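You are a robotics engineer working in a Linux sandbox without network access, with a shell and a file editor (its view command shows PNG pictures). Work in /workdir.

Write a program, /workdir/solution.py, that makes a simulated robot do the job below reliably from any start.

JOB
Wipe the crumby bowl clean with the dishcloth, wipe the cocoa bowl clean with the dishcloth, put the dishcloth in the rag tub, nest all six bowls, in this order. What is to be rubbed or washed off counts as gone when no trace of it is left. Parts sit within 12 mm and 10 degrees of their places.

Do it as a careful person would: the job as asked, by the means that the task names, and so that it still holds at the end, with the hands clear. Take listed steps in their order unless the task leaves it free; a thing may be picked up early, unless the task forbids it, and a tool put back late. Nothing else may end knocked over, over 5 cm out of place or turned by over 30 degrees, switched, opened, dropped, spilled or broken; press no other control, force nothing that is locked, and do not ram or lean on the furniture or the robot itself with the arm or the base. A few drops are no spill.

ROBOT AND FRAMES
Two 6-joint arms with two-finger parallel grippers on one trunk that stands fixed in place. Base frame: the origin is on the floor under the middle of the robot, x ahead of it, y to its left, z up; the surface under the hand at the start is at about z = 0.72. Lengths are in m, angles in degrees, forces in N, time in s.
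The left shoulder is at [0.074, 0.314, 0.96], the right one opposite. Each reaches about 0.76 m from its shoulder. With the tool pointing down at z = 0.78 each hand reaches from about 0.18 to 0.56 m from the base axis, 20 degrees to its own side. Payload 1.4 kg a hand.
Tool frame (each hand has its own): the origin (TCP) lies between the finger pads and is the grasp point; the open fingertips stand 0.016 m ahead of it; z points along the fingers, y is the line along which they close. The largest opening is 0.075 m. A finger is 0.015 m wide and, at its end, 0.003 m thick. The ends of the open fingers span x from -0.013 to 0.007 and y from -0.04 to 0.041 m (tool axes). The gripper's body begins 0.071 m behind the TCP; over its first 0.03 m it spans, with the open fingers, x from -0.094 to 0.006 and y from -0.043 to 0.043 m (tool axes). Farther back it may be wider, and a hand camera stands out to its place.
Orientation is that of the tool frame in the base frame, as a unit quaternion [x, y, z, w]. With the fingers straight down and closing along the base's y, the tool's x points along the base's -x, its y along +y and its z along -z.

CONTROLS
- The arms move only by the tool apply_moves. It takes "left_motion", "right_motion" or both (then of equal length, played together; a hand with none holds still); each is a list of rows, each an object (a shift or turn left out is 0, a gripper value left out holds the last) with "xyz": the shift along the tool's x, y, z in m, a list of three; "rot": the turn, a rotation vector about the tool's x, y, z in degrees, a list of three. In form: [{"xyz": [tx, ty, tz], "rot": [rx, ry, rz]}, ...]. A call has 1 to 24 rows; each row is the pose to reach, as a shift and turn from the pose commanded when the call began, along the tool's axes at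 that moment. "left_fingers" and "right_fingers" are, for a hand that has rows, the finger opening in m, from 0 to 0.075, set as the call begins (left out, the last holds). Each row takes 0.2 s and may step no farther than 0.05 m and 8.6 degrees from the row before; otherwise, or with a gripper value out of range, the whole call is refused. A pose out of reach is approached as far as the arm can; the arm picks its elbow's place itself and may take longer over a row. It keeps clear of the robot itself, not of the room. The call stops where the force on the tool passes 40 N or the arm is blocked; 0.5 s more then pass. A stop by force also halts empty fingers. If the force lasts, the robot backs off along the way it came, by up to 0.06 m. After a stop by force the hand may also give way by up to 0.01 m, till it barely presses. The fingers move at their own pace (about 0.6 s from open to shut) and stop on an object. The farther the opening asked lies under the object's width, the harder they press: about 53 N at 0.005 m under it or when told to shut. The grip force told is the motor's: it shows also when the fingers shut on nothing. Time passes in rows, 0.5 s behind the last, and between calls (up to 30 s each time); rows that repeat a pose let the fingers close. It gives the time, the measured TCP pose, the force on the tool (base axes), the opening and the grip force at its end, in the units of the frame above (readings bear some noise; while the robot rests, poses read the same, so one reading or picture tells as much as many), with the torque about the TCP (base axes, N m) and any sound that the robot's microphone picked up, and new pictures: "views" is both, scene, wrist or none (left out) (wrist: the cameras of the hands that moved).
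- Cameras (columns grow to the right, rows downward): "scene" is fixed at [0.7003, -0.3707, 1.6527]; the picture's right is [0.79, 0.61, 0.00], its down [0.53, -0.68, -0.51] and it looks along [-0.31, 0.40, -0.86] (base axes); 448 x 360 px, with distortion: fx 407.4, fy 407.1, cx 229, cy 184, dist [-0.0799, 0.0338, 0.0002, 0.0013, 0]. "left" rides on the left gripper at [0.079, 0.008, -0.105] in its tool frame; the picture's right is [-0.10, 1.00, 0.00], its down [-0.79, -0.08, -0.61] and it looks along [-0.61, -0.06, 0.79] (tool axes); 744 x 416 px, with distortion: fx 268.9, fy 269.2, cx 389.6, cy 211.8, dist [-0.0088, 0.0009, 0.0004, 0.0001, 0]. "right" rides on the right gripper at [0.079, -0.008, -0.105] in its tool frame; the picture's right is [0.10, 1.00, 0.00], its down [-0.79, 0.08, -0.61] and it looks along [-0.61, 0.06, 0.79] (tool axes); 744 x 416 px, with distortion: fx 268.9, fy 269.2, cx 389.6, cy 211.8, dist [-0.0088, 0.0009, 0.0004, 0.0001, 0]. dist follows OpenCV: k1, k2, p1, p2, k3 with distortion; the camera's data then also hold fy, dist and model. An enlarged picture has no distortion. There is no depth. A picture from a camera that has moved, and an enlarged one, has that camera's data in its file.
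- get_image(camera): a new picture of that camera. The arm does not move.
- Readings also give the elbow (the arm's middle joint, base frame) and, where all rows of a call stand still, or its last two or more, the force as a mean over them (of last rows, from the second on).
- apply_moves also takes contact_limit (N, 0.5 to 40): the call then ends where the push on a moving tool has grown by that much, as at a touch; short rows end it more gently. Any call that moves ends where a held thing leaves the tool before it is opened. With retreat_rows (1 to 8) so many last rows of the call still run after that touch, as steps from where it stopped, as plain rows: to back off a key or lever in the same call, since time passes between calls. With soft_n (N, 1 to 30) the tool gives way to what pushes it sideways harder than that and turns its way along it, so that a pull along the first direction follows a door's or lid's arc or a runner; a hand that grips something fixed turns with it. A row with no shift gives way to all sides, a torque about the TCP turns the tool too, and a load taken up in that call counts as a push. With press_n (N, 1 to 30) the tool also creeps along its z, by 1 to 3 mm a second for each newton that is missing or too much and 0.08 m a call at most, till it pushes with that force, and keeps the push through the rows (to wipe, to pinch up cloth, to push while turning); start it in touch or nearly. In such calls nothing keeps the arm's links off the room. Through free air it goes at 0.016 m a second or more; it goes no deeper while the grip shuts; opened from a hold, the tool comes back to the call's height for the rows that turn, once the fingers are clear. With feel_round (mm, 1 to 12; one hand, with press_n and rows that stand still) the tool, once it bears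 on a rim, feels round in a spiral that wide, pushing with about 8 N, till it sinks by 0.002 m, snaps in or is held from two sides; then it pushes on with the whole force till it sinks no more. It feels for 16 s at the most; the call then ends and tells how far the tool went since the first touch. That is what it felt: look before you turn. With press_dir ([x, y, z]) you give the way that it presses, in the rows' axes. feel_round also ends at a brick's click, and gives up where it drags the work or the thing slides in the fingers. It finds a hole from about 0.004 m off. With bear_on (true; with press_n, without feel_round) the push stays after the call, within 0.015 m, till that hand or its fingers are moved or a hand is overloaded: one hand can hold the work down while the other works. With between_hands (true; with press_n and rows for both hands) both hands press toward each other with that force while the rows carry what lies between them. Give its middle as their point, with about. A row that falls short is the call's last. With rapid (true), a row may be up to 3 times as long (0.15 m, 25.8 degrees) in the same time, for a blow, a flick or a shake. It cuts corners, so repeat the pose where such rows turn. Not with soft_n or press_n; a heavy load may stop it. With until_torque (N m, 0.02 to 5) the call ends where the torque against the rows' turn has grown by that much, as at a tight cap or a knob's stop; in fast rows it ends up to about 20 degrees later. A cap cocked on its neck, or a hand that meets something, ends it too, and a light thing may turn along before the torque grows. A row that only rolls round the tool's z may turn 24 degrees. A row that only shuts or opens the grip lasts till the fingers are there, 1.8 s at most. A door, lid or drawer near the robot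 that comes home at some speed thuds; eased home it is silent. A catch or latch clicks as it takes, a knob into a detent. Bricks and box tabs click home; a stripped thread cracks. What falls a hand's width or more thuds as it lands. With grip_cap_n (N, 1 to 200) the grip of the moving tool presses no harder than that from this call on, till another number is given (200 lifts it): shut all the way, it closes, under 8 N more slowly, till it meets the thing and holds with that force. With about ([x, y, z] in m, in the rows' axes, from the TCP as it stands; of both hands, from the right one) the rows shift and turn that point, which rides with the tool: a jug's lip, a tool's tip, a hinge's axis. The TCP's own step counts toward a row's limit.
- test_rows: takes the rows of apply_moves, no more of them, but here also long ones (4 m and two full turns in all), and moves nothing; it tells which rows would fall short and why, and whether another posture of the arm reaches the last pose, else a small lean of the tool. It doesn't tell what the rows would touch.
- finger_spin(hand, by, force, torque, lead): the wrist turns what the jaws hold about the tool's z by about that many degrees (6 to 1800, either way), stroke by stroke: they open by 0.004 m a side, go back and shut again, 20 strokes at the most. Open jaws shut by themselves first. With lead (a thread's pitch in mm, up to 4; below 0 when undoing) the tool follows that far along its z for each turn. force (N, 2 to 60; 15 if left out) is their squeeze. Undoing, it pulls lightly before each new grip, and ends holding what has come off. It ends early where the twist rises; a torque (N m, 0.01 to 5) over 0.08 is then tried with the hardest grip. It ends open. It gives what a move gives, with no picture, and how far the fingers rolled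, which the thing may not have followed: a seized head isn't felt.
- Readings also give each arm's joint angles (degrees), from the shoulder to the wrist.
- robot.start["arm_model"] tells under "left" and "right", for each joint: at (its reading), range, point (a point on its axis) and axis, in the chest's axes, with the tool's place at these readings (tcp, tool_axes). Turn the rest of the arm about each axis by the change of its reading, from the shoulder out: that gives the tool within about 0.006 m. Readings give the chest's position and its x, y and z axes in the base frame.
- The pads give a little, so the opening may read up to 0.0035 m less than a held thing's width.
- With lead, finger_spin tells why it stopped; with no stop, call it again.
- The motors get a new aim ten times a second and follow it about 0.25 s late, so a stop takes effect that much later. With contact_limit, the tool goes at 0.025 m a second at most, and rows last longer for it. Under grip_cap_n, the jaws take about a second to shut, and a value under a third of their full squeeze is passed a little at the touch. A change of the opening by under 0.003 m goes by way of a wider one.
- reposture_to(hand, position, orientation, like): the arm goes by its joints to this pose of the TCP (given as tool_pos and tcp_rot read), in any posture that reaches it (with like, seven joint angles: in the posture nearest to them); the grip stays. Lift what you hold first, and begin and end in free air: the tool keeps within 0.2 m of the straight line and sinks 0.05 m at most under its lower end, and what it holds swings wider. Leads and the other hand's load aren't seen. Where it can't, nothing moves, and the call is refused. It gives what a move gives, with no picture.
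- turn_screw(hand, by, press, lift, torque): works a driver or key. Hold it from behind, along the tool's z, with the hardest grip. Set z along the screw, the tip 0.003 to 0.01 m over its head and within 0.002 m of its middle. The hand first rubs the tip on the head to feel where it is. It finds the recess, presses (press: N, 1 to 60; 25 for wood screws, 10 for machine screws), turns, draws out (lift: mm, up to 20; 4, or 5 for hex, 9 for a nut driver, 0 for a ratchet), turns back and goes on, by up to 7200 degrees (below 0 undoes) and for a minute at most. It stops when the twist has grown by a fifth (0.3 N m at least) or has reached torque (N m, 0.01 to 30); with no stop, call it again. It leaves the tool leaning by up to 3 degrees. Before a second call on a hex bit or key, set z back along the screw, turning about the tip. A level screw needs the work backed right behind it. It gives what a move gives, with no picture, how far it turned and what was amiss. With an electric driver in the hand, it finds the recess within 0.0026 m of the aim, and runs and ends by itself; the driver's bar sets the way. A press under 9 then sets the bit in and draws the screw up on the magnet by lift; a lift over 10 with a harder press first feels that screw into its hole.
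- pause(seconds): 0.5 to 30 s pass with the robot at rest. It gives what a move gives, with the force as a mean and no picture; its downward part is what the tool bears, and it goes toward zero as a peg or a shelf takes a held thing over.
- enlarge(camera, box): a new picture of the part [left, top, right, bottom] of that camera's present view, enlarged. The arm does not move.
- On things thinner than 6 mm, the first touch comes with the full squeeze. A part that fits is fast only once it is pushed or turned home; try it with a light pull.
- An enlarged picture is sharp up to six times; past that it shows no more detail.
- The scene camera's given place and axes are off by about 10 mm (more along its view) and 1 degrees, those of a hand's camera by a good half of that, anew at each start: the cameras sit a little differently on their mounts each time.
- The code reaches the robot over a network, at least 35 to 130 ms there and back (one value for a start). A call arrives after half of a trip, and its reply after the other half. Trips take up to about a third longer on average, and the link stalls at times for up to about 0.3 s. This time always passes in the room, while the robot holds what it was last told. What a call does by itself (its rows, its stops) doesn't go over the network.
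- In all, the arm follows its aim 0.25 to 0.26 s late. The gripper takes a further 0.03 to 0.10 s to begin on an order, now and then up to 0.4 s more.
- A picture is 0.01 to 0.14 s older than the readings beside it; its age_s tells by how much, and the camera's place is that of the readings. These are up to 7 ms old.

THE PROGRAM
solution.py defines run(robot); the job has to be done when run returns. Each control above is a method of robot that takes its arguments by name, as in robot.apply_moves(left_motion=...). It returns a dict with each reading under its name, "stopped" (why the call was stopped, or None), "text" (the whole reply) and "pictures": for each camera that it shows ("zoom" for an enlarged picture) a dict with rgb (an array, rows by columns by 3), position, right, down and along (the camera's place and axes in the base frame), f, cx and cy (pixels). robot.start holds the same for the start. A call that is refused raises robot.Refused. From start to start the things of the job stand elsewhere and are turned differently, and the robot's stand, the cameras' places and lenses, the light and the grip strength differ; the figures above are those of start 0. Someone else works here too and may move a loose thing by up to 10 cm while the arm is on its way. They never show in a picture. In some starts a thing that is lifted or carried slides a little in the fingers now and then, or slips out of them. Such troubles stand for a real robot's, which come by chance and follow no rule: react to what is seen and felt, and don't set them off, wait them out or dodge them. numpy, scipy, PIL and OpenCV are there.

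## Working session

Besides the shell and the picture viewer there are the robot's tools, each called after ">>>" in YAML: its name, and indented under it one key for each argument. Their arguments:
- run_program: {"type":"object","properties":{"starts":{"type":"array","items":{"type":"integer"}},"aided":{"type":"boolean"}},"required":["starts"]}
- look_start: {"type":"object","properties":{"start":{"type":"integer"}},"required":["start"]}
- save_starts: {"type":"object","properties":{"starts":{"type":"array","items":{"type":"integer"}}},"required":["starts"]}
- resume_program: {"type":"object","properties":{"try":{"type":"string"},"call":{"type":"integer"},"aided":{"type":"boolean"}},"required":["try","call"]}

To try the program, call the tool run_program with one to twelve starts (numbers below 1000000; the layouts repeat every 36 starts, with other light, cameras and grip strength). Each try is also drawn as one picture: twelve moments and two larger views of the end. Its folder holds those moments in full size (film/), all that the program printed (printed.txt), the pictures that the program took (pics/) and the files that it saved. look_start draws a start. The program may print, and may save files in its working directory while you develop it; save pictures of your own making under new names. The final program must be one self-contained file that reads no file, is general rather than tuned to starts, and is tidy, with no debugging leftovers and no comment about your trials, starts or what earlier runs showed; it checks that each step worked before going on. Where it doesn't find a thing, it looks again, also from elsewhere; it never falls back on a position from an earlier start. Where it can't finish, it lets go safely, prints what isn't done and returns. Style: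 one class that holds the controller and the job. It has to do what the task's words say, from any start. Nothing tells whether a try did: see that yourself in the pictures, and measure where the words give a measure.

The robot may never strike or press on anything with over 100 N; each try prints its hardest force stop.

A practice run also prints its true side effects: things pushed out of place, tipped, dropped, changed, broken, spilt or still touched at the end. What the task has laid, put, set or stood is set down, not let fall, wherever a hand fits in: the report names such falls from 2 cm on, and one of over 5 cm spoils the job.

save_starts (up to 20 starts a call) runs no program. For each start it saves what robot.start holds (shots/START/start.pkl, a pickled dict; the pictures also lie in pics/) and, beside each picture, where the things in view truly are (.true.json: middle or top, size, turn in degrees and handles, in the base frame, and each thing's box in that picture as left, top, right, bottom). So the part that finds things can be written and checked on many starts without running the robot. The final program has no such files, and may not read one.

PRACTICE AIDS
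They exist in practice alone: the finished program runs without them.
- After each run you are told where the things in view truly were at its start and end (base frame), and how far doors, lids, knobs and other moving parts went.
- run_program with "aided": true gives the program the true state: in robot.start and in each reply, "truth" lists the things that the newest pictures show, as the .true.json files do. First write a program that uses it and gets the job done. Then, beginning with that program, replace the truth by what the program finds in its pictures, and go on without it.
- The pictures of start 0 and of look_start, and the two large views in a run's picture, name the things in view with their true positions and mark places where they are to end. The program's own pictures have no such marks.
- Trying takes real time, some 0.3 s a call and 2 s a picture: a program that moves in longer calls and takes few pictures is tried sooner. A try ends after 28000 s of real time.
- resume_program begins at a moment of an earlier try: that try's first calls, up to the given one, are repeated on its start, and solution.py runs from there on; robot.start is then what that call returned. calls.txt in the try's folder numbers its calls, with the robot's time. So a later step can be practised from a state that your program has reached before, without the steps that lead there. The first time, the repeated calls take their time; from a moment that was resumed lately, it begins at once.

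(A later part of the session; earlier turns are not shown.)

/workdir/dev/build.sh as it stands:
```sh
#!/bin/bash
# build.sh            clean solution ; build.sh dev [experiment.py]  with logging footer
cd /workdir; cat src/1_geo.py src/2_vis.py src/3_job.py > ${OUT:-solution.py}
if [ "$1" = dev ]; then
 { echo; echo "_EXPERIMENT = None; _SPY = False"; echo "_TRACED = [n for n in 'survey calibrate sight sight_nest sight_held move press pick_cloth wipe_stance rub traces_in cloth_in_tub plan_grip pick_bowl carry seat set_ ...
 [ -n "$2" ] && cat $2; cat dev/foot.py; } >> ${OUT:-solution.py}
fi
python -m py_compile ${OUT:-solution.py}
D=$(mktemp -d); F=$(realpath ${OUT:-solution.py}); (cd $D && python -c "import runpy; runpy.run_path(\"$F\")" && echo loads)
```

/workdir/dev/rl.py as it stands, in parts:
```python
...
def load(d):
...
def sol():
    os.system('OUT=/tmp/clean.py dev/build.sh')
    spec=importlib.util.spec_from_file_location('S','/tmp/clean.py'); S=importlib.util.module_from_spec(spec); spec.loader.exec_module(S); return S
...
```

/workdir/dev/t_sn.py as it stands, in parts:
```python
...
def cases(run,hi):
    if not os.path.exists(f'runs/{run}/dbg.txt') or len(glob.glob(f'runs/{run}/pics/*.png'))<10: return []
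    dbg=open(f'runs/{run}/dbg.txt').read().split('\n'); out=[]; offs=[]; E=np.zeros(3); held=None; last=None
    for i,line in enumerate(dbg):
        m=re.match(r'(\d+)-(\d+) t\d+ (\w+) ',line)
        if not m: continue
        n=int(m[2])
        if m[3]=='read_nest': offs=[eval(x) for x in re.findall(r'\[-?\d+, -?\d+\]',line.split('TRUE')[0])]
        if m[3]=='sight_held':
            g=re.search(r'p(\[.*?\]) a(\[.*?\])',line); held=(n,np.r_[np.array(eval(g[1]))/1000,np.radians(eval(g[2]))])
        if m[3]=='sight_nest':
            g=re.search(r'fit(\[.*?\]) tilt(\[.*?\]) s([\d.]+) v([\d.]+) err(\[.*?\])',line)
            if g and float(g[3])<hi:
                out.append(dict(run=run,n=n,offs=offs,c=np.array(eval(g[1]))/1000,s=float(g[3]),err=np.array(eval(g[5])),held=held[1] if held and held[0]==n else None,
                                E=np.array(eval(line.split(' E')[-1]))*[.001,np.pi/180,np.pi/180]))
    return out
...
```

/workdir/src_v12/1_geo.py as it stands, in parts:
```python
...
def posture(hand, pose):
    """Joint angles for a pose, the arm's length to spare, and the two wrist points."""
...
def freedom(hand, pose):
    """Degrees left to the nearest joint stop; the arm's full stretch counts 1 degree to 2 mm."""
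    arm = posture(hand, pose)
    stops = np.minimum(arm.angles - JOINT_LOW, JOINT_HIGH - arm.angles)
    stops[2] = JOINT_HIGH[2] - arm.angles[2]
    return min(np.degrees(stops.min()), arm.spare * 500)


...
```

```bash
cd /workdir; sed -n 620,1171p src/3_job.py | cut -c1-130 | head -330
```

```text
            if fit is None:
                continue
            pixels = project(view, tilted(fit.centre - UP * HEIGHT[name] + reach * ring(16), fit.tilt, view.pivot))
            size = view.rgb.shape[1::-1]
            box = np.r_[pixels.min(0).clip(0, size), pixels.max(0).clip(0, size)].astype(int)
            if min(box[2:] - box[:2]) < 30:
                continue
            picture = self.robot.enlarge(camera=hand, box=box.tolist())["pictures"]["zoom"]
            traces, hidden = find_traces(self.view_of(hand, (picture, self.pose(hand), self.opening(hand))), name, fit)
            unseen = unseen & hidden
            if len(traces) or unseen.mean() < 0.02:
                return traces, True
        return [], False

    def tub_poses(self, hand):
        """Poses over and in the tub, the latter as deep as the hand fits; both None if it is out of reach."""
        place, now = self.place[TUB], self.pose(hand)[1]
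        outward, options = unit(level(place - SHOULDER[hand])), []
        yaws = np.arctan2(outward[1], outward[0]) + np.radians(np.arange(-105, 106, 15))
        for yaw, lean in product(yaws, np.radians((0, 10, 18, 26, 32, 38, 44, 50, 56, 62))):
            rotation = pointing_down(yaw, lean, outward)
            for lift in (0.02, 0.032, 0.044, 0.056, 0.068):
                low = place + UP * (TABLE + lift) - FINGERTIP * rotation[:, 2] - outward * 0.006 * lean, rotation
                high = shifted(low, UP * (max(0.135, 0.17 * lean) - lift) - outward * 0.009 * lean)
                cost = self.strain(hand, [low, high], 0.028, care=4, inside=[TUB])
                if cost < 10:
                    sight_line = unit(place + UP * rim_height(TUB) - high[0] - rotation @ self.mount[hand])
                    cost += (2 * lean + 1000 * lift ** 2 + 0.3 * np.linalg.norm(turn_vector(now.T @ rotation))
                             + 6 * max(0.0, sight_line[2] + 0.7))
                    options.append((cost, len(options), high, low))
        return min(options)[2:] if options else (None, None)

    def hoist_pose(self, hand, rotation):
        """A pose high over the tub, from which even the unfolded cloth hangs clear of the rim."""
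        outward, options = unit(level(self.place[TUB] - SHOULDER[hand])), []
        for lift in (0.3, 0.26, 0.22, 0.18, 0.14):
            for extra in np.radians((0, 10, 20, 30, 40)):
                leaning = turn(np.cross(outward, UP) * extra) @ rotation
                pose = self.place[TUB] + UP * (TABLE + lift) - FINGERTIP * leaning[:, 2], leaning
                options.append((self.strain(hand, [pose], 0.005) + 2 * extra - 25 * lift, len(options), pose))
        return min(options)[2]

    def stow_cloth(self):
        """Lowers the cloth onto the tub's floor; true once all of it is seen to be inside."""
        hand = self.wiper
        for _ in range(7):
            if not self.holding[hand]:
                if apart(self.place[CLOTH], self.place[TUB]) < RADIUS[TUB] and self.cloth_in_tub(hand):
                    return True
                self.pick_cloth(hand)
            self.hover_over(hand, TUB, lambda: self.tub_poses(hand)[0])
            expected, (high, low) = self.place[TUB], self.tub_poses(hand)
            if high is None:
                self.search(TUB)
            if high is None or not self.holding[hand]:
                continue
            top = self.hoist_pose(hand, high[1])
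            self.move(hand, line(self.pose(hand), top) + [top] * 2 + line(top, high, 0.025))
            fit = self.sight(self.look(hand), TUB)
            if self.holding[hand] and apart(self.place[TUB], expected) < 0.02:
                rise = np.clip(fit.centre[2] - rim_height(TUB) if fit else self.error[hand][0], -0.01, 0.02)
                self.go(hand, shifted(low, self.place[TUB] - expected + UP * rise), 0.02, touching=True)
                self.let_go(hand, 0.028)
                self.go(hand, high, 0.03)
                if self.cloth_in_tub(hand):
                    return True
        raise RuntimeError("the dishcloth cannot be put in the rag tub")

    def let_go(self, hand, opening):
        self.grip(hand, opening)
        self.holding[hand] = None

    def cloth_in_tub(self, hand):
        """True if the cloth shows inside the tub's rim and nowhere round it."""
        for afresh in (False, True):
            view = self.look_at(hand, TUB, 0.02, 0.075, distance=0.25, afresh=afresh)
            fit = self.sight(view, TUB)
            if fit:
                mouth = np.zeros_like(view.clear)
                cv2.fillConvexPoly(mouth, project(view, fit.rim).astype(np.int32), 1)
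                around = cv2.dilate(mouth, np.ones((61, 61))) - cv2.dilate(mouth, np.ones((7, 7)))
                red = cloth_mask(view)
                if (red * mouth).sum() > 0.04 * mouth.sum() and (red * around).sum() < 0.01 * mouth.sum():
                    return True
        return False

    # ------------------------------------------------------------ the bowls

    def on_table(self, name, spot):
        low, high = self.table
        margin = 0.4 * RADIUS[name] * np.array([1.0, 1.0, 0.0])
        return spot[0] > PLATFORM_FRONT + 0.06 and (low + margin <= spot).all() and (spot <= high - margin).all()

    def free_spots(self, name, gap=0.018, movable=()):
        """Spots among the things where this one could stand, each with the movable things in its way."""
        low, high = self.table
        spots = []
        for x in np.arange(low[0], high[0], 0.01):
            for y in np.arange(low[1], high[1], 0.01):
                spot = np.array([x, y, 0.0])
                blockers = [other for other, place in self.place.items()
                            if other != name and apart(spot, place) < RADIUS[name] + RADIUS[other] + gap]
                if all(other in movable for other in blockers) and self.on_table(name, spot):
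                    spots.append((spot, blockers))
        return spots

    def elbow_room(self, name, spot):
        return min(apart(spot, place) - RADIUS[name] - RADIUS[other]
                   for other, place in self.place.items() if other != name)

    def bring_within_reach(self, name):
        """If the wiping hand cannot get at the bowl, moves it closer, and first what stands in the way."""
        for _ in range(8):
            if apart(self.known(name), SHOULDER[self.wiper]) > 0.56:
                self.look_round(name)
            if apart(self.place[name], SHOULDER[self.wiper]) < 0.605 and self.wipe_stance(self.wiper, name):
                return
            move = self.next_move(name, 0.018) or self.next_move(name, 0.008)
            if move is None:
                break
            self.transfer(*move)
        raise RuntimeError(f"the {name} cannot be brought within reach of the cloth")

    def next_move(self, name, gap):
        """The bowl to move, and where to, for the named one to get near the wiping hand; None if there is no room."""
        here, movable = self.place[name], [other for other in BOWLS[2:] if other in self.place]
        spots = [(spot, blockers) for spot, blockers in self.free_spots(name, gap, movable)
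                 if 0.28 < apart(spot, SHOULDER[self.wiper]) < 0.585 and spot[0] > 0.27 and apart(spot, here) > 0.02]
        rooms = {other: [aside for aside, _ in self.free_spots(other, gap)
                         if min(apart(aside, shoulder) for shoulder in SHOULDER.values()) < 0.6] for other in movable}
        for spot, blockers in sorted(spots, key=lambda option: apart(option[0], here) + 0.15 * len(option[1])):
            if not blockers:
                return name, spot
            left = [[aside for aside in rooms[other] if apart(aside, spot) > RADIUS[name] + RADIUS[other] + 2 * gap]
                    for other in blockers]
            if all(left):
                other = blockers[0]
                return other, min(left[0], key=lambda aside: apart(aside, self.place[other])
                                  - 6 * min(0.035, self.elbow_room(other, aside)))
        return None

    def look_round(self, name):
        """Takes the places of a bowl and its neighbours from one picture."""
        for _ in range(3):
            view = self.look_at(self.nearest_hand(name), name, 0.03, distance=0.33)
            if self.sight(view, name):
                return self.sight_neighbours(view, name)
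            self.relocate(self.nearest_hand(name), name)

    def plan_grip(self, name, goal):
        """The hand, azimuth, side and lean for a grip on the rim that also suits the goal, or None."""
        centre, azimuths, options = self.rim_centre(name), np.radians(np.arange(0, 360, 15)), []
        at_goal = self.nest if apart(goal, self.place[CRUMBY]) < 0.03 else ()
        for hand in SHOULDER:
            if max(apart(SHOULDER[hand], centre), apart(SHOULDER[hand], goal)) > 0.82:
                continue
            for side in (1, -1):
                ends = []
                for azimuth in azimuths:
                    pose = rim_grip(name, goal + UP * rim_height(name), azimuth, side, FLARE[name])
                    ends.append((self.strain(hand, [pose, shifted(pose, 0.095 * UP)], 0.014, ignore=(name, *at_goal)),
                                 posture(hand, pose).angles[5]))
                for lean, azimuth in product(FLARE[name] + np.radians((0, 7, 14, 20, 27, 34)), azimuths):
                    pose = rim_grip(name, centre, azimuth, side, lean, self.perch[name][1:])
                    roll = posture(hand, pose).angles[5]
                    costs = (self.strain(hand, [pose, shifted(pose, 0.085 * UP), self.grip_hover(pose)],
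                                         self.grip_opening(name), care=5, ignore=(name,)),
                             min(end + 0.25 * abs(roll - end_roll) for end, end_roll in ends))
                    dislike = sum(1.5 + 1.5 * (failed[3] == lean) for failed in self.failed_grips
                                  if failed[:2] == (name, hand) and np.cos(failed[2] - azimuth) > 0.8)
                    if max(costs) < 11.5:
                        options.append((sum(costs) + 6 * (max(costs) >= 10) + 9 * lean + dislike
                                        + 0.5 * apart(SHOULDER[hand], centre), hand, azimuth, side, lean))
        return min(options)[1:] if options else None

    @staticmethod
    def grip_opening(name):
        return 0.032 if name == TINY else 0.038

    @staticmethod
    def grip_hover(pose):
        return shifted(backed(pose, 0.055), 0.05 * UP)

    def pick_bowl(self, name, hand, azimuth, side, lean):
        """Takes the bowl by its rim and lifts it clear; false if it has to be tried again."""
        centre, attempt = self.rim_centre(name), (name, hand, azimuth, lean)
        grip = rim_grip(name, centre, azimuth, side, lean, self.perch[name][1:])
        self.travel(hand, self.grip_hover(grip), self.grip_opening(name))
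        for stage, leeway in ((0.04, 0.04), (0.0, 0.014)):
            fit = self.sight(self.look(hand), name)
            if fit is None or apart(fit.centre, centre) > leeway:
                self.go(hand, self.grip_hover(grip))
                if fit is None:
                    self.failed_grips.append(attempt)
                    self.relocate(hand, name)
                return False
            centre = fit.centre
            position, rotation = rim_grip(name, centre, azimuth, side, lean, self.perch[name][1:])
            grip = position, turn([*fit.tilt, 0.0]).T @ rotation
            self.go(hand, backed(grip, stage), 0.025 if stage else 0.012)
        if self.pose(hand)[0][2] > grip[0][2] + 0.009:
            self.failed_grips.append(attempt)
            self.go(hand, self.grip_hover(grip), 0.025)
            self.look_round(name)
            return False
        self.settle(hand, grip)
        self.grip(hand, 0.0)
        grasp = np.array([PAD_MIDDLE, 0.0, FINGERTIP + 2 * BEAD - BITE[name], -side * FLARE[name], 0.0])
        self.holding[hand] = name
        self.load = SimpleNamespace(name=name, grasp=grasp, width=self.opening(hand), droop=0.0)
        away = sum(unit(level(centre - place)) * np.clip(RADIUS[name] + RADIUS[other] + 0.01 - apart(centre, place),
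                                                         0.0, 0.015)
                   for other, place in self.place.items() if other not in (name, CLOTH) and not self.nested(other))
        clear = shifted(self.pose(hand), away * (not self.perched(name)) + 0.004 * UP)
        self.perch[name] = np.zeros(3)
        self.move(hand, line(self.pose(hand), clear, 0.01) + line(clear, shifted(clear, 0.021 * UP), 0.01))
        if self.holding[hand]:
            self.sight_held(hand, self.look(hand))
        if self.secure(hand):
            return True
        self.failed_grips.append(attempt)
        self.put_aside(hand)
        return False

    @property
    def in_hand(self):
        """Rim centre and upward axis of the held bowl in the tool frame."""
        centre, axes = held_bowl(self.load.name, self.load.grasp)
        return centre, axes[:, 2]

    def held_centre(self, hand):
        position, rotation = self.pose(hand)
        return position + rotation @ self.in_hand[0]

    def sight_held(self, hand, view):
        """Measures how the bowl sits in the fingers, and hides it in the view.

        A narrower opening tells that it has slid, and is then looked for farther off.
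        """
        load, (position, rotation) = self.load, self.pose(hand)
        slid = self.opening(hand) < load.width - 0.0005
        fit = find_held(view, (position, rotation), load.name, np.r_[PAD_MIDDLE, 0.0, load.grasp[2:]], 1 + 2 * slid)
        if fit.score > 0.45 and abs(abs(fit.state[3]) - FLARE[load.name]) < 0.3 and fit.state[2] < 0.009:
            load.grasp, load.width = fit.state, self.opening(hand)
        centre, axes = held_bowl(load.name, load.grasp)
        body = [ring(24) * RADIUS[load.name] * share - UP * HEIGHT[load.name] * depth
                for share, depth in ((1.0, 0.0), (0.82, 0.55), (FLOOR_SHARE + 0.04, 1.0))]
        hide(view, position + (centre + np.vstack(body) @ axes.T) @ rotation.T, margin=3)

    def secure(self, hand):
        """True if the bowl is still firmly held; one that may have swung down is reckoned to hang by its rim."""
        load = self.load
        if self.holding[hand] and self.opening(hand) < load.width - 0.0005:
            self.sight_held(hand, self.look(hand))
        if self.opening(hand) < max(0.0032, load.width - 0.0012):
            load.droop, load.grasp[2] = 1.8 * RADIUS[load.name] - HEIGHT[load.name], 0.008
        return bool(self.holding[hand]) and not load.droop

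    def holding_pose(self, rotation, centre):
        """The pose nearest this rotation that holds the bowl level with its rim's centre here."""
        rotation = turn(righting(rotation @ self.in_hand[1])) @ rotation
        return centre - rotation @ self.in_hand[0], rotation

    def carrying_height(self, hand, start, end):
        """The rim's height at which the held bowl safely clears what stands along this way."""
        name, way = self.load.name, [start + (end - start) * t for t in np.linspace(0, 1, 12)]
        beneath = [HEIGHT[other] for other, place in self.place.items() if other != name
                   and min(apart(point, place) for point in way) < RADIUS[name] + RADIUS[other] + 0.012]
        return rim_height(name) + self.error[hand][0] + max(beneath, default=0.0) + self.load.droop + 0.028

    def carry(self, hand, goal, among):
        """Carries the held bowl, no higher than needed, to above the goal; false if it did not get there."""
        name, here = self.load.name, self.held_centre(hand)
        height = UP * self.carrying_height(hand, here, goal)
        lifted = level(here) + height
        lifted[0] = max(lifted[0], min(PLATFORM_FRONT + RADIUS[name] + 0.02, lifted[0] + 0.025))
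        start = shifted(self.pose(hand), lifted - here)
        upright, options = righting(start[1] @ self.in_hand[1]), []
        for yaw in np.radians(np.arange(-195, 196, 15)):
            count = int(max(apart(here, goal) / 0.03, abs(yaw) / 0.11, np.linalg.norm(upright) / 0.06)) + 2
            shares = np.arange(1, count + 1) / count
            rotations = [turn(UP * yaw * t) @ turn(upright * t) @ start[1] for t in shares]
            path = [(lifted + (goal + height - lifted) * t - rotation @ self.in_hand[0], rotation)
                    for t, rotation in zip(shares, rotations)]
            seat = self.holding_pose(rotations[-1], goal + UP * rim_height(name))
            cost = (1.5 * self.strain(hand, [seat, path[-1], backed(seat, 0.05)], 0.014, ignore=among)
                    + 0.5 * self.strain(hand, path[::2], 0.006, ignore=among) + 0.2 * abs(yaw))
            options.append((cost, yaw, path))
        return self.move(hand, line(self.pose(hand), start, 0.02) + min(options)[2])

    def transfer(self, name, spot=None):
        """Moves a bowl to a spot on the table or, without one, into the nest; true if it was set down there."""
        plan = self.plan_grip(name, self.place[CRUMBY] if spot is None else spot)
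        if plan is None:
            self.hand_over(name, spot)
        if plan is None or not self.pick_bowl(name, *plan):
            return False
        hand = plan[0]
        for _ in range(6):
            arrived = self.carry(hand, *((self.place[CRUMBY], self.nest) if spot is None else (spot, ())))
            if arrived and self.secure(hand):
                if spot is not None:
                    self.stand(hand, spot)
                if spot is not None or self.seat(hand):
                    return True
            if not self.secure(hand):
                break
        self.put_aside(hand)
        return False

    def hand_over(self, name, goal):
        """Moves a bowl that neither hand can take all the way to a spot that both reach."""
        spot = min((spot for spot, _ in self.free_spots(name) if spot[0] > 0.28), default=self.place[name],
                   key=lambda spot: max(0.55, *(apart(spot, shoulder) for shoulder in SHOULDER.values()))
                   - 2 * min(0.04, self.elbow_room(name, spot)))
        if apart(spot, self.place[name]) < 0.03 or (goal is not None and apart(spot, goal) < 0.03):
            raise RuntimeError(f"the {name} is out of reach")
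        self.transfer(name, spot)

    def find_nest_beside(self, hand):
        """With a bowl held over the nest, steps aside till it no longer hides the nest; a fit or None."""
        name, start, here = self.load.name, self.pose(hand), self.held_centre(hand)
        inward, tries = unit(level(here - start[0])), []
        for shift in (0.0, 0.025, 0.05, 0.075, 0.1):
            for rise in (0.0, 0.04, 0.08):
                lift = max(rise, self.carrying_height(hand, here, here + inward * shift) - here[2])
                pose = shifted(start, inward * shift + UP * lift)
                hidden = max(0.0, RADIUS[name] - shift - rise * np.tan(FLARE[name]))
                tries.append((self.strain(hand, [pose], 0.006) + 40 * hidden + 12 * rise + 4 * shift, len(tries), pose))
        poses = [min(tries)[2]] + [shifted(start, 0.05 * UP + 0.1 * turn(UP * angle) @ inward)
```

```bash
cd /workdir; cat > /tmp/q.py <<'E'
import sys; sys.path.insert(0,'dev')
from rl import *
S=sol()
from scipy.spatial.transform import Rotation
L=load('040_start265')
for i in range(28,56):
    n,k,r=L[i]
    if 'right_tool_pos' not in r: continue
    pose=(np.array(r['right_tool_pos']),Rotation.from_quat(r['right_tcp_rot']).as_matrix())
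    p=S.posture('right',pose)
    print(i,n,np.round(r['right_tool_pos'],3),r['right_joint angles'],'F',r['right_force'],'spare %.0f'%(p.spare*1000),'free %.1f'%S.freedom('right',pose),(r['stopped'] or '')[:20])
E
OMP_NUM_THREADS=1 python /tmp/q.py; cat runs/040_start265/printed.txt | tail -20
```

```text
loads
28 apply_moves [ 0.423 -0.421  0.74 ] [-26.1, 46.2, 0.0, 98.7, 33.3, 83.8, 48.6] F [-1.9, 0.9, 8.6] spare 135 free 54.7 
29 apply_moves [ 0.413 -0.42   0.86 ] [-25.9, 32.1, 0.0, 91.8, 55.6, 85.4, 48.6] F [-0.8, 0.1, -3.2] spare 115 free 32.3 
30 apply_moves [ 0.551 -0.008  0.858] [26.1, 59.8, 0.0, 45.0, 60.3, 89.2, 100.1] F [-12.7, -6.3, -1.7] spare 19 free 9.4 
32 apply_moves [0.568 0.    0.799] [26.2, 71.9, 0.0, 34.6, 59.4, 89.2, 100.1] F [-11.8, -5.9, 1.2] spare 9 free 4.3 
34 apply_moves [0.576 0.007 0.772] [26.1, 78.3, 0.0, 28.2, 58.9, 88.0, 100.5] F [1.4, 1.1, 0.2] spare 4 free 2.2 stopped in row 2 (ri
35 apply_moves [0.574 0.007 0.76 ] [26.1, 79.6, 0.0, 28.2, 58.2, 88.0, 100.5] F [8.3, 4.4, -1.0] spare 4 free 1.8 
36 apply_moves [0.575 0.009 0.764] [26.1, 78.5, 0.0, 29.7, 57.2, 87.4, 101.0] F [7.8, 3.5, 0.3] spare 5 free 2.5 stopped in row 2 (ri
37 apply_moves [ 0.537 -0.014  0.756] [26.1, 78.8, 0.0, 28.8, 68.7, 88.5, 100.7] F [-1.3, -1.3, 0.4] spare 4 free 2.2 stopped in row 3 (ri
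38 apply_moves [ 0.534 -0.016  0.769] [26.1, 77.4, 0.0, 28.6, 70.9, 88.8, 100.6] F [2.3, 1.4, -0.6] spare 4 free 2.1 stopped in row 4 (ri
39 apply_moves [ 0.534 -0.016  0.761] [25.9, 78.2, 0.0, 28.9, 70.0, 88.3, 100.5] F [-3.0, -0.8, 0.0] spare 5 free 2.3 stopped in row 3 (ri
40 apply_moves [ 0.553 -0.008  0.808] [25.9, 72.6, 0.0, 30.2, 67.9, 88.6, 100.4] F [-4.0, -2.0, -1.8] spare 5 free 2.6 stopped in row 4 (ri
41 apply_moves [ 0.546 -0.013  0.817] [25.8, 71.8, 0.0, 29.5, 71.2, 88.6, 100.3] F [-11.0, -5.2, -4.5] spare 5 free 2.5 
42 apply_moves [ 0.55  -0.012  0.813] [25.7, 71.6, 0.0, 31.2, 68.5, 88.6, 100.3] F [2.0, 1.3, -1.5] spare 5 free 2.7 stopped in row 2 (ri
43 apply_moves [ 0.547 -0.015  0.84 ] [25.6, 69.9, 0.0, 28.3, 73.2, 88.6, 100.2] F [10.4, 4.6, -0.7] spare 4 free 2.1 
44 apply_moves [ 0.358 -0.222  0.937] [12.6, 15.1, 0.0, 96.7, 65.6, 91.3, 19.8] F [6.6, 2.2, 1.1] spare 129 free 22.5 
45 apply_moves [0.577 0.002 0.859] [25.6, 67.1, 0.0, 31.8, 60.0, 88.5, 84.7] F [-12.0, -6.0, -0.9] spare 6 free 3.2 
47 apply_moves [0.572 0.004 0.791] [26.0, 71.8, 0.0, 37.3, 52.6, 88.5, 85.4] F [-12.1, -6.3, 1.2] spare 11 free 5.4 
49 apply_moves [ 0.557 -0.     0.752] [26.2, 69.0, 0.0, 51.9, 41.2, 88.2, 86.2] F [12.6, 5.7, -1.9] spare 28 free 14.0 
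50 apply_moves [0.566 0.005 0.758] [26.2, 68.5, 0.0, 52.3, 38.3, 88.0, 86.2] F [5.6, 2.7, 2.7] spare 29 free 14.5 
51 apply_moves [0.574 0.025 0.756] [27.3, 68.0, 0.0, 56.5, 28.7, 86.9, 87.3] F [-7.7, -1.6, 7.4] spare 35 free 17.5 
52 apply_moves [ 0.566 -0.017  0.753] [24.6, 67.0, 0.0, 56.0, 37.5, 89.0, 85.6] F [-6.3, -4.6, 7.4] spare 35 free 17.4 
53 apply_moves [0.546 0.002 0.828] [27.0, 65.3, 0.0, 40.9, 58.9, 88.7, 85.7] F [2.8, 0.6, -0.7] spare 14 free 7.1 
54 apply_moves [0.553 0.    0.827] [26.6, 64.3, 0.0, 43.6, 55.2, 88.7, 85.9] F [0.6, -0.1, -1.3] spare 18 free 8.8 
55 apply_moves [ 0.56  -0.001  0.849] [26.0, 61.0, 0.0, 45.7, 53.4, 88.3, 85.8] F [-2.8, -1.6, -0.8] spare 20 free 10.0 
All steps are done.
```

```bash
cd /workdir; cat > /tmp/q.py <<'E'
import sys,re; sys.path.insert(0,'dev')
from rl import *
import glob
rows=[]
for d in sorted(glob.glob('runs/0[2-4]*_start*')):
    if not os.path.exists(d+'/dbg.txt'): continue
    txt=open(d+'/dbg.txt').read()
    rubs=re.findall(r'^(\d+)-(\d+) t\d+ rub (\w+) (\w+) bowl',txt,re.M)
    if not rubs: continue
    L=load(d[5:])
    for a,b,h,nm in rubs:
        el=[L[i][2][h+'_joint angles'][3] for i in range(int(a)-1,int(b)+1) if i<len(L) and h+'_joint angles' in L[i][2]]
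        st=[L[i][2].get('stopped') for i in range(int(a),int(b)+1) if i<len(L)]
        pre=txt[:txt.index(f'{a}-{b} t')]
        stance=re.findall(r'wipe_stance \w+ %s bowl -> \((.*)\)'%nm,pre)[-1]
        tr=[t for t in L[0][2].get('truth',[]) if nm in str(t)]
        rows.append((min(el),d[5:],int(d.split('start')[1])%36,nm,stance,sum(bool(s) for s in st)))
rows.sort()
print(len(rows))
for r in rows[:30]: print(r)
E
OMP_NUM_THREADS=1 python /tmp/q.py
```

```text
198
(16.6, '021_start148', 4, 'crumby', '-0.867, 0.349', 0)
(16.6, '025_start168', 24, 'crumby', '-0.691, 0.349', 0)
(19.0, '021_start146', 2, 'crumby', '-1.296, 0.244', 0)
(19.2, '032_start180', 0, 'crumby', '-0.737, 0.349', 0)
(20.9, '039_start252', 0, 'crumby', '-0.741, 0.349', 0)
(22.1, '040_start256', 4, 'crumby', '-0.867, 0.349', 0)
(22.3, '021_start144', 0, 'crumby', '-0.742, 0.349', 0)
(22.4, '032_start181', 1, 'crumby', '-1.315, 0.244', 0)
(22.5, '040_start333', 9, 'crumby', '-0.813, 0.349', 0)
(22.9, '022_start157', 13, 'crumby', '-1.294, 0.244', 3)
(23.6, '031_start261', 9, 'crumby', '-1.334, 0.244', 0)
(23.8, '022_start157', 13, 'crumby', '-0.781, 0.349', 0)
(25.9, '030_start146', 2, 'crumby', '-0.774, 0.349', 0)
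(26.2, '022_start153', 9, 'crumby', '-1.333, 0.244', 0)
(27.6, '031_start253', 1, 'crumby', '-1.313, 0.244', 0)
(27.8, '030_start253', 1, 'crumby', '-1.313, 0.244', 0)
(28.2, '040_start265', 13, 'crumby', '-1.292, 0.244', 5)
(29.4, '021_start145', 1, 'crumby', '-1.314, 0.244', 0)
(29.5, '020_start136', 28, 'crumby', '-1.312, 0.244', 0)
(30.8, '022_start152', 8, 'crumby', '-0.808, 0.349', 0)
(31.8, '040_start265', 13, 'crumby', '-1.037, 0.349', 0)
(33.1, '025_start152', 8, 'crumby', '-0.793, 0.349', 0)
(34.6, '022_start149', 5, 'crumby', '-0.008, 0.349', 0)
(35.2, '022_start151', 7, 'crumby', '-0.691, 0.349', 0)
(36.2, '040_start266', 14, 'crumby', '0.190, 0.244', 0)
(37.9, '020_start132', 24, 'crumby', '-0.685, 0.349', 0)
(38.1, '040_start258', 6, 'crumby', '-1.183, 0.244', 0)
(38.5, '039_start250', 34, 'crumby', '-1.266, 0.122', 0)
(38.9, '040_start259', 7, 'crumby', '-0.678, 0.349', 0)
(39.6, '040_start260', 8, 'crumby', '-0.804, 0.349', 0)
```

```bash
cd /workdir; sed -n 268,347p src/3_job.py; sed -n 950,1171p src/3_job.py
```

```text
        for name, fit in find_vessels(view, [name for name in VESSELS if not self.nested(name)]).items():
            self.learn_error(view, name, fit)
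            things.append((fit.score * min(1.0, 0.3 + fit.seen), name, fit.centre))
        cloth = None if CLOTH in self.holding.values() else find_cloth(view)
        if cloth:
            things.append((min(1.0, cloth.area / 0.006) * (0.3 + 0.6 * cloth.whole), CLOTH, cloth.centre))
        return [(worth - 0.2 * apart(place, view.eye) / (view.eye[2] - TABLE), name, place)
                for worth, name, place in things]

    @staticmethod
    def tally(sightings):
        """Each thing's best place with the worth of all sightings there; two vessels never share a place."""
        ranked = [(sum(worth for worth, other, there in sightings if other == name and apart(place, there) < 0.06),
                   own, name, place) for own, name, place in sightings]
        found = {}
        for total, _, name, place in sorted(ranked, key=lambda entry: -entry[0] - entry[1]):
            if name not in found and all(apart(place, there) > 0.6 * (RADIUS[name] + RADIUS[other])
                                         for other, (_, there) in found.items() if CLOTH not in (name, other)):
                found[name] = total, place
        return found

    @staticmethod
    def learn_error(view, name, fit):
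        """A rim is level and of known height, so a good fit tells how far the hand's readings are off."""
        if fit.score > 0.6 and fit.seen > 0.5:
            view.error += 0.4 * (np.r_[fit.centre[2] - rim_height(name), fit.tilt] - view.error)

    def note(self, name, place):
        self.place[name] = level(place)
        self.side_limits = [min(self.side_limits[0], place[1] - RADIUS[name] - 0.06),
                            max(self.side_limits[1], min(place[1] + RADIUS[name] + 0.04, self.side_limits[1] + 0.3))]

    def known(self, name):
        if name not in self.place:
            self.search(name)
        return self.place[name]

    def rim_centre(self, name):
        return self.known(name) + UP * (rim_height(name) + self.perch[name][0])

    def search(self, name):
        if not self.survey([name]):
            raise RuntimeError(f"the {name} is not to be found")

    def perched(self, name):
        return self.perch[name].any()

    def nested(self, name):
        return name != CRUMBY and name in self.nest

    def sight(self, view, name, spans=(0.03, 0.13), seen=0.35):
        """The named vessel at or near its known place, or None; farther off it must fit better.

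        The arm stretches to get over the tub, and then reads its height less well.
        A bowl that lies among the rims of others is looked for only close by.
        """
        best, least, doubt = None, 0.47, (0.013 if name == TUB else 0.007, 0.045)
        near, perched = self.rim_centre(name), self.perched(name)
        for span in (0.008, 0.025) if perched else spans:
            for fit in find_rims(view, lone_rim(name, self.perch[name][1:]), near, span, doubt):
                moved = apart(fit.centre, near)
                worth = fit.score + 0.1 * (moved < 0.012) - 0.1 * (moved > 0.05)
                on_another = any(apart(fit.centre, self.place[other]) < 0.75 * max(RADIUS[other], RADIUS[name])
                                 for other in VESSELS if other != name and other in self.place
                                 and not self.nested(other))
                if (worth > least and fit.seen > seen and (perched or not on_another)
                        and (moved < 0.04 or mismatch(view, name, fit) < 0.3)):
                    best, least = fit, worth
            if least > 0.65:
                break
        if best:
            self.note(name, best.centre)
        if best and not perched:
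            self.learn_error(view, name, best)
        return best

    def view_pair(self, hand, point, radius):
        """Two views of a circle from a new side, a sideways step apart."""
        middle, opening, views = self.outlook(hand, point, radius, 0.32, afresh=True)[1], self.opening(hand), []
        step = min(0.055 * ring(12), key=lambda step: self.strain(hand, [shifted(middle, step), shifted(middle, -step)],
                                   for angle in (np.pi / 2, np.pi, -np.pi / 2)]
        for pose in poses:
            if self.strain(hand, [pose], 0.006) < 10:
                high = shifted(self.pose(hand), UP * min(0.02, max(0.0, pose[0][2] - self.pose(hand)[0][2])))
                self.move(hand, line(self.pose(hand), high) + line(high, pose, 0.03))
                if not self.secure(hand):
                    break
                view = self.look(hand)
                self.sight_held(hand, view)
                fit = self.sight_nest(view)
                if fit:
                    return fit
        return None

    def seat_pose(self, hand, nest):
        """The pose that sets the held bowl in the innermost one, tipped and shifted to leave the finger room."""
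        name = self.load.name
        error = turn([*nest.tilt, 0.0])
        _, rotation = self.holding_pose(error @ self.pose(hand)[1], nest.centre)
        inward, tip = unit(level(rotation @ self.in_hand[0])), 0.05
        rotation = turn(np.cross(UP, inward) * tip) @ rotation
        centre = nest.centre + self.nest_seat(name) + INSET[name] * inward + UP * tip * FLOOR_SHARE * RADIUS[name]
        return centre - rotation @ self.in_hand[0], error.T @ rotation

    def nest_seat(self, name):
        """Where a bowl's rim belongs in the nest: halfway between the middles of the outermost and the next."""
        rank = BOWLS.index(name)
        return 0.5 * level(self.nest[BOWLS[rank - 1]]) + UP * (HEIGHT[name] - HEIGHT[CRUMBY] + rank * SHEET)

    def seat(self, hand):
        """Lowers the held bowl into the nest, steering by the rims; false if the nest is not below it."""
        expected = self.place[CRUMBY]
        first = nest = self.find_nest_beside(hand)
        if nest is None or apart(nest.centre, expected) > 0.025:
            return False
        hover = HEIGHT[self.load.name] + 0.02
        for gap in (hover, 0.028, 0.012):
            seat = self.seat_pose(hand, nest)
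            now, above = self.pose(hand), shifted(seat, UP * gap)
            over = shifted(above, UP * max(0.0, now[0][2] - above[0][2]) * (gap == hover))
            arrived = self.move(hand, line(now, over, 0.03 if gap == hover else 0.012) + line(over, above, 0.02))
            if not self.secure(hand):
                return False
            view = self.look(hand)
            self.sight_held(hand, view)
            guess = np.r_[nest.centre, nest.tilt]
            fit = fit_rims(view, rims_of(self.nest), guess, guess, np.array([4, 4, 2, 8, 8]) / 1000, 0.005)
            if not arrived or (fit.seen > 0.15 and fit.score < 0.5 * min(0.5, fit.seen / 0.6)):
                self.go(hand, shifted(seat, UP * hover), 0.02)
                return False
            if fit.seen > 0.2 and apart(fit.centre, first.centre) < 0.009:
                nest = fit
        self.set_down(hand, self.seat_pose(hand, nest))
        return True

    def stand(self, hand, spot):
        """Sets the held bowl on the table; one that hangs by its rim is laid back as it comes down."""
        seat = self.holding_pose(self.pose(hand)[1], spot + UP * (rim_height(self.load.name) + self.error[hand][0]))
        if self.load.droop:
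            self.go(hand, shifted(seat, UP * self.load.droop + 0.4 * level(spot - seat[0])), 0.012)
        self.set_down(hand, seat)

    def set_down(self, hand, seat):
        """Lowers the held bowl till it bears, opens just enough and draws out along its wall."""
        self.go(hand, shifted(seat, 0.005 * UP), 0.012)
        self.settle(hand, shifted(seat, 0.005 * UP), 0.008)
        for _ in range(6):
            before = self.pose(hand)[0][2]
            self.go(hand, (np.r_[seat[0][:2], before - 0.004], seat[1]), 0.003, touching=True)
            if not self.holding[hand] or (before - self.pose(hand)[0][2] < 0.002 and before < seat[0][2] + 0.008):
                break
        rest = self.pose(hand)[0]
        self.let_go(hand, self.opening(hand) + 0.009)
        self.lead[hand] = np.clip(self.lead[hand], -self.lag[hand], self.lag[hand])
        loose = rest + 0.006 * UP, self.pose(hand)[1]
        self.go(hand, backed(loose, 0.003), 0.004)
        begun, clear = backed(loose, 0.011), backed(loose, BITE[self.load.name] + 0.004)
        way_out = line(begun, clear, 0.007) + line(clear, shifted(clear, 0.04 * UP), 0.02)
        if not self.move(hand, line(self.pose(hand), begun, 0.007) + way_out):
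            self.go(hand, way_out[-1], 0.02)

    def put_aside(self, hand):
        """Sets a bowl on the nearest free spot of the table, the cloth out of the way, and lifts the hand clear."""
        name = self.holding[hand]
        if name is None:
            self.go(hand, shifted(self.pose(hand), 0.05 * UP))
            return
        here = self.place[name]
        near = SHOULDER[hand] if name == CLOTH else here
        spots = [spot for spot, _ in self.free_spots(name) or self.free_spots(name, 0.0)
                 if 0.26 < apart(spot, SHOULDER[hand]) < 0.6]
        spot = min(spots, key=lambda spot: apart(spot, near) - 3 * min(0.04, self.elbow_room(name, spot)), default=here)
        if name != CLOTH and self.elbow_room(name, here) > 0 and self.on_table(TINY, here):
            spot = here
        if name == CLOTH:
            rotation = self.pinch_rotation(hand, spot, 0.0, None)[1]
            self.travel(hand, (spot + UP * (TABLE + 0.15), rotation))
            self.go(hand, (spot + UP * (TABLE + 0.028), rotation), 0.03)
            self.let_go(hand, 0.05)
            self.go(hand, (spot + UP * (TABLE + 0.13), rotation))
            return
        for _ in range(3):
            if not self.holding[hand] or apart(spot, self.place[name]) < 0.005 or self.carry(hand, spot, ()):
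                break
        if self.holding[hand]:
            self.stand(hand, spot)
        else:
            self.put_aside(hand)

    def read_nest(self, view, name, least):
        """Measures where each rim lies in the nest; true, and the bowl is counted in, if its own is among them.

        Rims pass for their neighbours, so several first guesses are followed up and the best whole is kept.
        """
        expected, readings = {**self.nest, name: self.nest_seat(name)}, []
        near = self.place[CRUMBY] + UP * rim_height(CRUMBY)
        for span, rims in product((0.04, 0.13), (rims_of(expected), lone_rim(CRUMBY))):
            readings += [find_nested(view, expected, guess) for guess in find_rims(view, rims, near, span)[:2]]
            best = max(readings, key=lambda reading: reading.score)
            if best.score > 0.7:
                break
        if best.score < least:
            return False
        self.nest = best.nest
        self.learn_error(view, CRUMBY, best)
        for other in self.nest:
            self.note(other, best.centre)
        return True

    def off_centre(self, name):
        """How far a nested bowl is from the middle of the outermost or of the next one."""
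        return max(apart(self.nest[name], self.nest[other]) for other in (CRUMBY, BOWLS[BOWLS.index(name) - 1]))

    def nudge(self, name, seat):
        """Lowers the shut fingers into the innermost bowl and opens them till one has pushed it to this seat."""
        expected, flare, options = self.place[name], FLARE[name], []
        way, opening = unit(level(seat - self.nest[name])), min(0.075, 2 * apart(seat, self.nest[name]) + 0.014)
        wall = seat + way * (RADIUS[name] - 3.5 * BEAD) - 0.012 * (UP + np.tan(flare) * way)
        for hand, side, lean in product(SHOULDER, (1, -1), np.radians((0, 8, 16, 24, 32))):
            outward = unit(level(expected - SHOULDER[hand]))
            rotation = pointing_down(np.arctan2(way[1], way[0]) - side * np.pi / 2, lean, outward)
            tip = np.array([-0.003, side * (opening / 2 + 0.003), FINGERTIP])
            pose = expected + UP * rim_height(CRUMBY) + wall - rotation @ tip, rotation
            cost = self.strain(hand, [pose, shifted(pose, 0.075 * UP)], 0.0, inside=self.nest) + 4 * lean
            options.append((cost + 2 * apart(self.pose(hand)[0], expected), len(options), hand, tip, pose))
        cost, _, hand, tip, pose = min(options)
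        if cost > 12:
            return
        self.travel(hand, shifted(pose, 0.075 * UP), 0.0)
        nest = self.sight_nest(self.look(hand), least=0.54)
        if nest is None or apart(nest.centre, expected) > 0.035:
            return
        error, normal = turn([*nest.tilt, 0.0]), np.cos(flare) * way - np.sin(flare) * UP
        pose = nest.centre + wall - pose[1] @ tip, error.T @ pose[1]
        above = shifted(pose, 0.035 * UP)
        if self.move(hand, line(self.pose(hand), above) + line(above, pose, 0.012)):
            self.settle(hand, pose, 0.005)
            position, rotation = self.pose(hand)
            gap = (nest.centre + wall - position - error @ rotation @ tip) @ normal
            opening += 2 * gap / abs(error @ rotation[:, 1] @ normal)
            self.grip(hand, float(np.clip(opening, 0.004, min(0.075, 1.4 * RADIUS[name]))))
            self.grip(hand, 0.0)
        self.go(hand, shifted(self.pose(hand), 0.08 * UP), 0.025)

    def make_room(self):
        """Slides the outermost bowl, while it is empty, away from one that could hardly be gripped beside it."""
        for name in BOWLS[2:] * 2:
            here, centre = self.place[CRUMBY], self.known(name) + UP * rim_height(name)
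            if apart(here, centre) > RADIUS[CRUMBY] + RADIUS[name] + 0.06:
                continue
            plan, others = self.plan_grip(name, here), [other for other in self.place if other != CRUMBY]
            if plan is None or self.clearance(plan[0], rim_grip(name, centre, *plan[1:]), self.grip_opening(name),
                                              ignore=others) < 0.018:
                shift = max((0.03 * turn(UP * angle) @ unit(level(here - centre)) for angle in (0.0, -0.6, 0.6)),
                            key=lambda shift: self.elbow_room(CRUMBY, here + shift))
                if self.elbow_room(CRUMBY, here + shift) > 0.02 and self.on_table(CRUMBY, here + shift):
                    self.nudge(CRUMBY, shift)
                    self.look_round(CRUMBY)

    def sits_in_nest(self, name):
        """Looks into the nest, and nudges the bowl till it sits in the middle; false if it is not in there.

        A doubtful reading is believed only once a look from another side was no better.
        """
        misses = nudges = 0
        while misses < 3:
            hand = min(SHOULDER, key=lambda hand: apart(self.pose(hand)[0], self.place[CRUMBY]))
            view = self.look_at(hand, CRUMBY, 0.0, 0.075, distance=0.27 + 0.02 * misses, afresh=misses > 0)
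            if not self.read_nest(view, name, 0.67 - 0.08 * misses):
                misses += 1
                lost = misses == 2 and not self.sight_nest(view)
                if misses == 2 and self.search_askew(hand, name):
                    break
                if lost:
                    self.search(CRUMBY)
            elif self.off_centre(name) < 0.0065 + 0.0007 * nudges or nudges == 4:
                self.sight_neighbours(view, CRUMBY)
                return True
            else:
                self.nudge(name, self.nest_seat(name))
                nudges += 1
        self.nest.pop(name, None)
        if not self.perched(name):
            self.relocate(hand, name)
        return False

    def nest_bowls(self):
        """Puts each bowl into the next larger one; true if all are then seen to sit in the middle."""
        self.make_room()
        for name in BOWLS[1:]:
            for _ in range(8):
                seated = self.transfer(name)
                fallen_in = not self.perched(name) and apart(self.place[name], self.place[CRUMBY]) < RADIUS[CRUMBY]
                if (seated or fallen_in) and self.sits_in_nest(name):
                    break
            else:
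                raise RuntimeError(f"the {name} does not sit in the nest")
        return max(self.off_centre(name) for name in BOWLS[1:]) < 0.012


def run(robot):
    BowlJob(robot).run()
```

```bash
cd /workdir; cat dev/fake.py | head -80; cat shots/13/pics/000_scene.true.json | head -c 700
```

```text
"""kinematic fake robot + mocked vision, for testing planners on all layouts"""
import sys, os, pickle, json, time, importlib.util, numpy as np
from types import SimpleNamespace as NS
os.system('OUT=/tmp/clean.py dev/build.sh')
spec=importlib.util.spec_from_file_location('S','/tmp/clean.py'); S=importlib.util.module_from_spec(spec); spec.loader.exec_module(S)
from scipy.spatial.transform import Rotation
def truth(s):
    T={}
    for c in ('scene','left','right'):
        for t in json.load(open(f'shots/{s}/pics/000_{c}.true.json'))['things']:
            if 'tub' in t['name']: T[S.TUB]=S.level(t.get('top') or t['centre'])
            if 'bowl' in t['name']:
                T[min(S.BOWLS,key=lambda n:abs(2*S.RADIUS[n]-t['size'][0]))]=S.level(t['centre'])
            if 'cloth' in t['name']: T[S.CLOTH]=S.level(t['centre'])
    return T
class Refused(Exception): pass
class Fake:
    Refused=Refused
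    def __init__(s,n):
        s.start=pickle.load(open(f'shots/{n%36}/start.pkl','rb')); s.T=truth(n%36); g=np.random.default_rng(n); s.T={k:p+S.level(g.normal(size=2))*0.008*(n>=36) for k,p in s.T.items()}; s.g=g; s.left=3*(n>=1000); s.x0=s.T[S.CRUMBY][0]; s.r=dict(s.start); s.t=0; s.calls=0; s.pics=0; s.ev=[]
        s.cmd={h:(np.array(s.r[h+'_tool_pos']),Rotation.from_quat(s.r[h+'_tcp_rot']).as_matrix()) for h in S.SHOULDER}
        s.q={h:S.posture(h,s.cmd[h]).angles for h in s.cmd}; s.job=None; s.gap=1; s.free=99; s.ct=0
    def apply_moves(s,**k):
        s.calls+=1; h='left' if 'left_motion' in k else 'right'; rows=k[h+'_motion']; p,R=s.cmd[h]; assert 1<=len(rows)<=24,len(rows)
        dt=0.2*len(rows)+0.5; s.t+=dt; s.ct+=dt*(S.CLOTH in s.job.holding.values())
        last=(p,R)
        for r in rows:
            pose=(p+R@r['xyz'],R@S.turn(np.radians(r['rot'])))
            assert np.linalg.norm(pose[0]-last[0])<=0.05 and np.degrees(np.linalg.norm(S.turn_vector(last[1].T@pose[1])))<=8.6,('row',)
            last=pose; f=S.freedom(h,pose)
            if f<s.free: s.free=f; s.free_at=s.where()
            q=S.posture(h,pose).angles; s.q[h]=np.clip(s.q[h],q-S.JOINT_LAG,q+S.JOINT_LAG)
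            w=s.where()
            if s.job.place and w.split('>')[-2:][0] in ('travel','park','carry'):
                g=s.job.clearance(h,pose,s.r[h+'_gripper_width'],ignore=s.job.nest if 'carry' in w else ())
                if g<s.gap: s.gap=g; s.gap_at=w
        s.cmd[h]=last; m=S.pose_of(h,s.q[h])
        if 'press_n' in k: m=(np.r_[m[0][:2],0.741],m[1]); s.cmd[h]=S.shifted(m,-0.011*S.UP); s.q[h]=S.posture(h,m).angles
        if 'set_down' in s.where() and s.job.holding[h] in S.BOWLS:
            z=(m[0]+m[1]@s.job.in_hand[0])[2]; m=S.shifted(m,S.UP*max(0,S.rim_height(s.job.holding[h])+0.002-z))
        s.r=dict(s.r,stopped=None); s.r[h+'_tool_pos']=m[0].tolist(); s.r[h+'_tcp_rot']=Rotation.from_matrix(m[1]).as_quat().tolist()
        if h+'_fingers' in k: s.r[h+'_gripper_width']=max(0.005,k[h+'_fingers'])
        return s.r
    def disturb(s,n,p=0.3):
        if not s.left or n==S.TUB or s.g.random()>p: return
        for _ in range(50):
            d=S.heading(s.g.uniform(0,7))*s.g.uniform(.06,.10); q=s.T[n]+d
            if s.x0-0.22<q[0]-.5*S.RADIUS[n] and q[0]+S.RADIUS[n]<s.x0+0.335 and all(S.apart(q,p)>S.RADIUS[n]+S.RADIUS[o]+.003 for o,p in s.T.items() if o!=n and o!=S.CLOTH and not s.job.nested(o) and o not in s.job.holding.values()):
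                s.T[n]=q; s.left-=1; s.ev.append(f'[{n[:4]} moved {np.round(q[:2],2)}]'); return
    def where(s):
        f=sys._getframe(); out=[]
        while f:
            if f.f_code.co_filename=='/tmp/clean.py': out.append(f.f_code.co_name)
            f=f.f_back
        return '>'.join(n for n in out[::-1] if n not in ('run','send','go','<lambda>'))
class Job(S.BowlJob):
    def snapshot(s,h): s.robot.pics+=1; s.lasthand=h; return None
    def calibrate(s,h,shots): s.mount[h]=np.array([0.079,0,-0.105])
    def view_of(s,h,shot): return NS(pivot=None)
    def things_in(s,v): return [(0.9,n,p) for n,p in s.robot.T.items()]
    def fit(s,n,p): return NS(centre=S.level(p)+S.UP*S.rim_height(n),tilt=np.zeros(2),normal=S.UP,score=.9,seen=.9)
    def sight(s,v,n,**k):
        if s.robot.where().split('>')[-1] in ('pick_bowl','hover_over'): s.robot.disturb(n)
        s.note(n,s.robot.T[n]); return s.fit(n,s.robot.T[n])
    def sight_nest(s,v,least=0):
        if 'find_nest_beside' in s.robot.where(): s.robot.disturb(S.CRUMBY,0.25)
        for n in s.nest: s.note(n,s.robot.T[S.CRUMBY]); s.robot.T[n]=s.robot.T[S.CRUMBY]
        return s.fit(S.CRUMBY,s.robot.T[S.CRUMBY])
    def read_nest(s,v,n,least):
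        s.nest[n]=s.nest_seat(n)+(0 if n in s.nest else 0.009*S.heading(np.random.uniform(0,7))); s.place[n]=s.place[S.CRUMBY]; return True
    def nudge(s,n,seat):
        c=s.robot.calls; super().nudge(n,seat); s.robot.ev.append('nN'[n==S.CRUMBY] if s.robot.calls>c else 'NONE')
        if n==S.CRUMBY and s.robot.calls>c: s.robot.T[n]=s.robot.T[n]+0.8*seat
    def sight_held(s,*a): return True
    def set_down(s,h,seat):
        n=s.holding[h]; super().set_down(h,seat); s.robot.T[n]=s.place[n]+S.level(np.random.normal(size=2))*0.005
        if S.apart(s.place[n],s.place[S.CRUMBY])>.03 or n==S.CRUMBY: s.robot.ev.append(f'{n[:4]}->{np.round(s.place[n][:2],2)}')
    def plan_grip(s,*a,**k):
        r=super().plan_grip(*a,**k); s.robot.ev.append(f'{r[0][0]}{np.degrees(r[3]-S.FLARE[a[0]]):.0f}' if r else 'NOGRIP'); return r
    def wipe_stance(s,*a):
{"time_s": 0.0, "things": [{"name": "dishcloth", "centre": [0.415, -0.398, 0.725], "corners": [[0.459, -0.345, 0.733], [0.356, -0.355, 0.727], [0.358, -0.448, 0.721], [0.489, -0.435, 0.724]], "top_z": 0.735, "box": [153, 251, 209, 303]}, {"name": "crumby bowl", "centre": [0.563, -0.01, 0.75], "size": [0.221, 0.221, 0.059], "yaw": -90.0, "tilt": 0, "foot_top_z": [0.72, 0.779], "box": [253, 132, 336, 199]}, {"name": "cocoa bowl", "centre": [0.429, -0.235, 0.747], "size": [0.191, 0.191, 0.054], "yaw": -90.0, "tilt": 0, "foot_top_z": [0.72, 0.775], "box": [177, 181, 254, 250]}, {"name": "rag tub", "top": [0.677, -0.32, 0.724], "size": [0.094, 0.094], "yaw": -65.0}, {"name": "prep bowl", "centre"
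```

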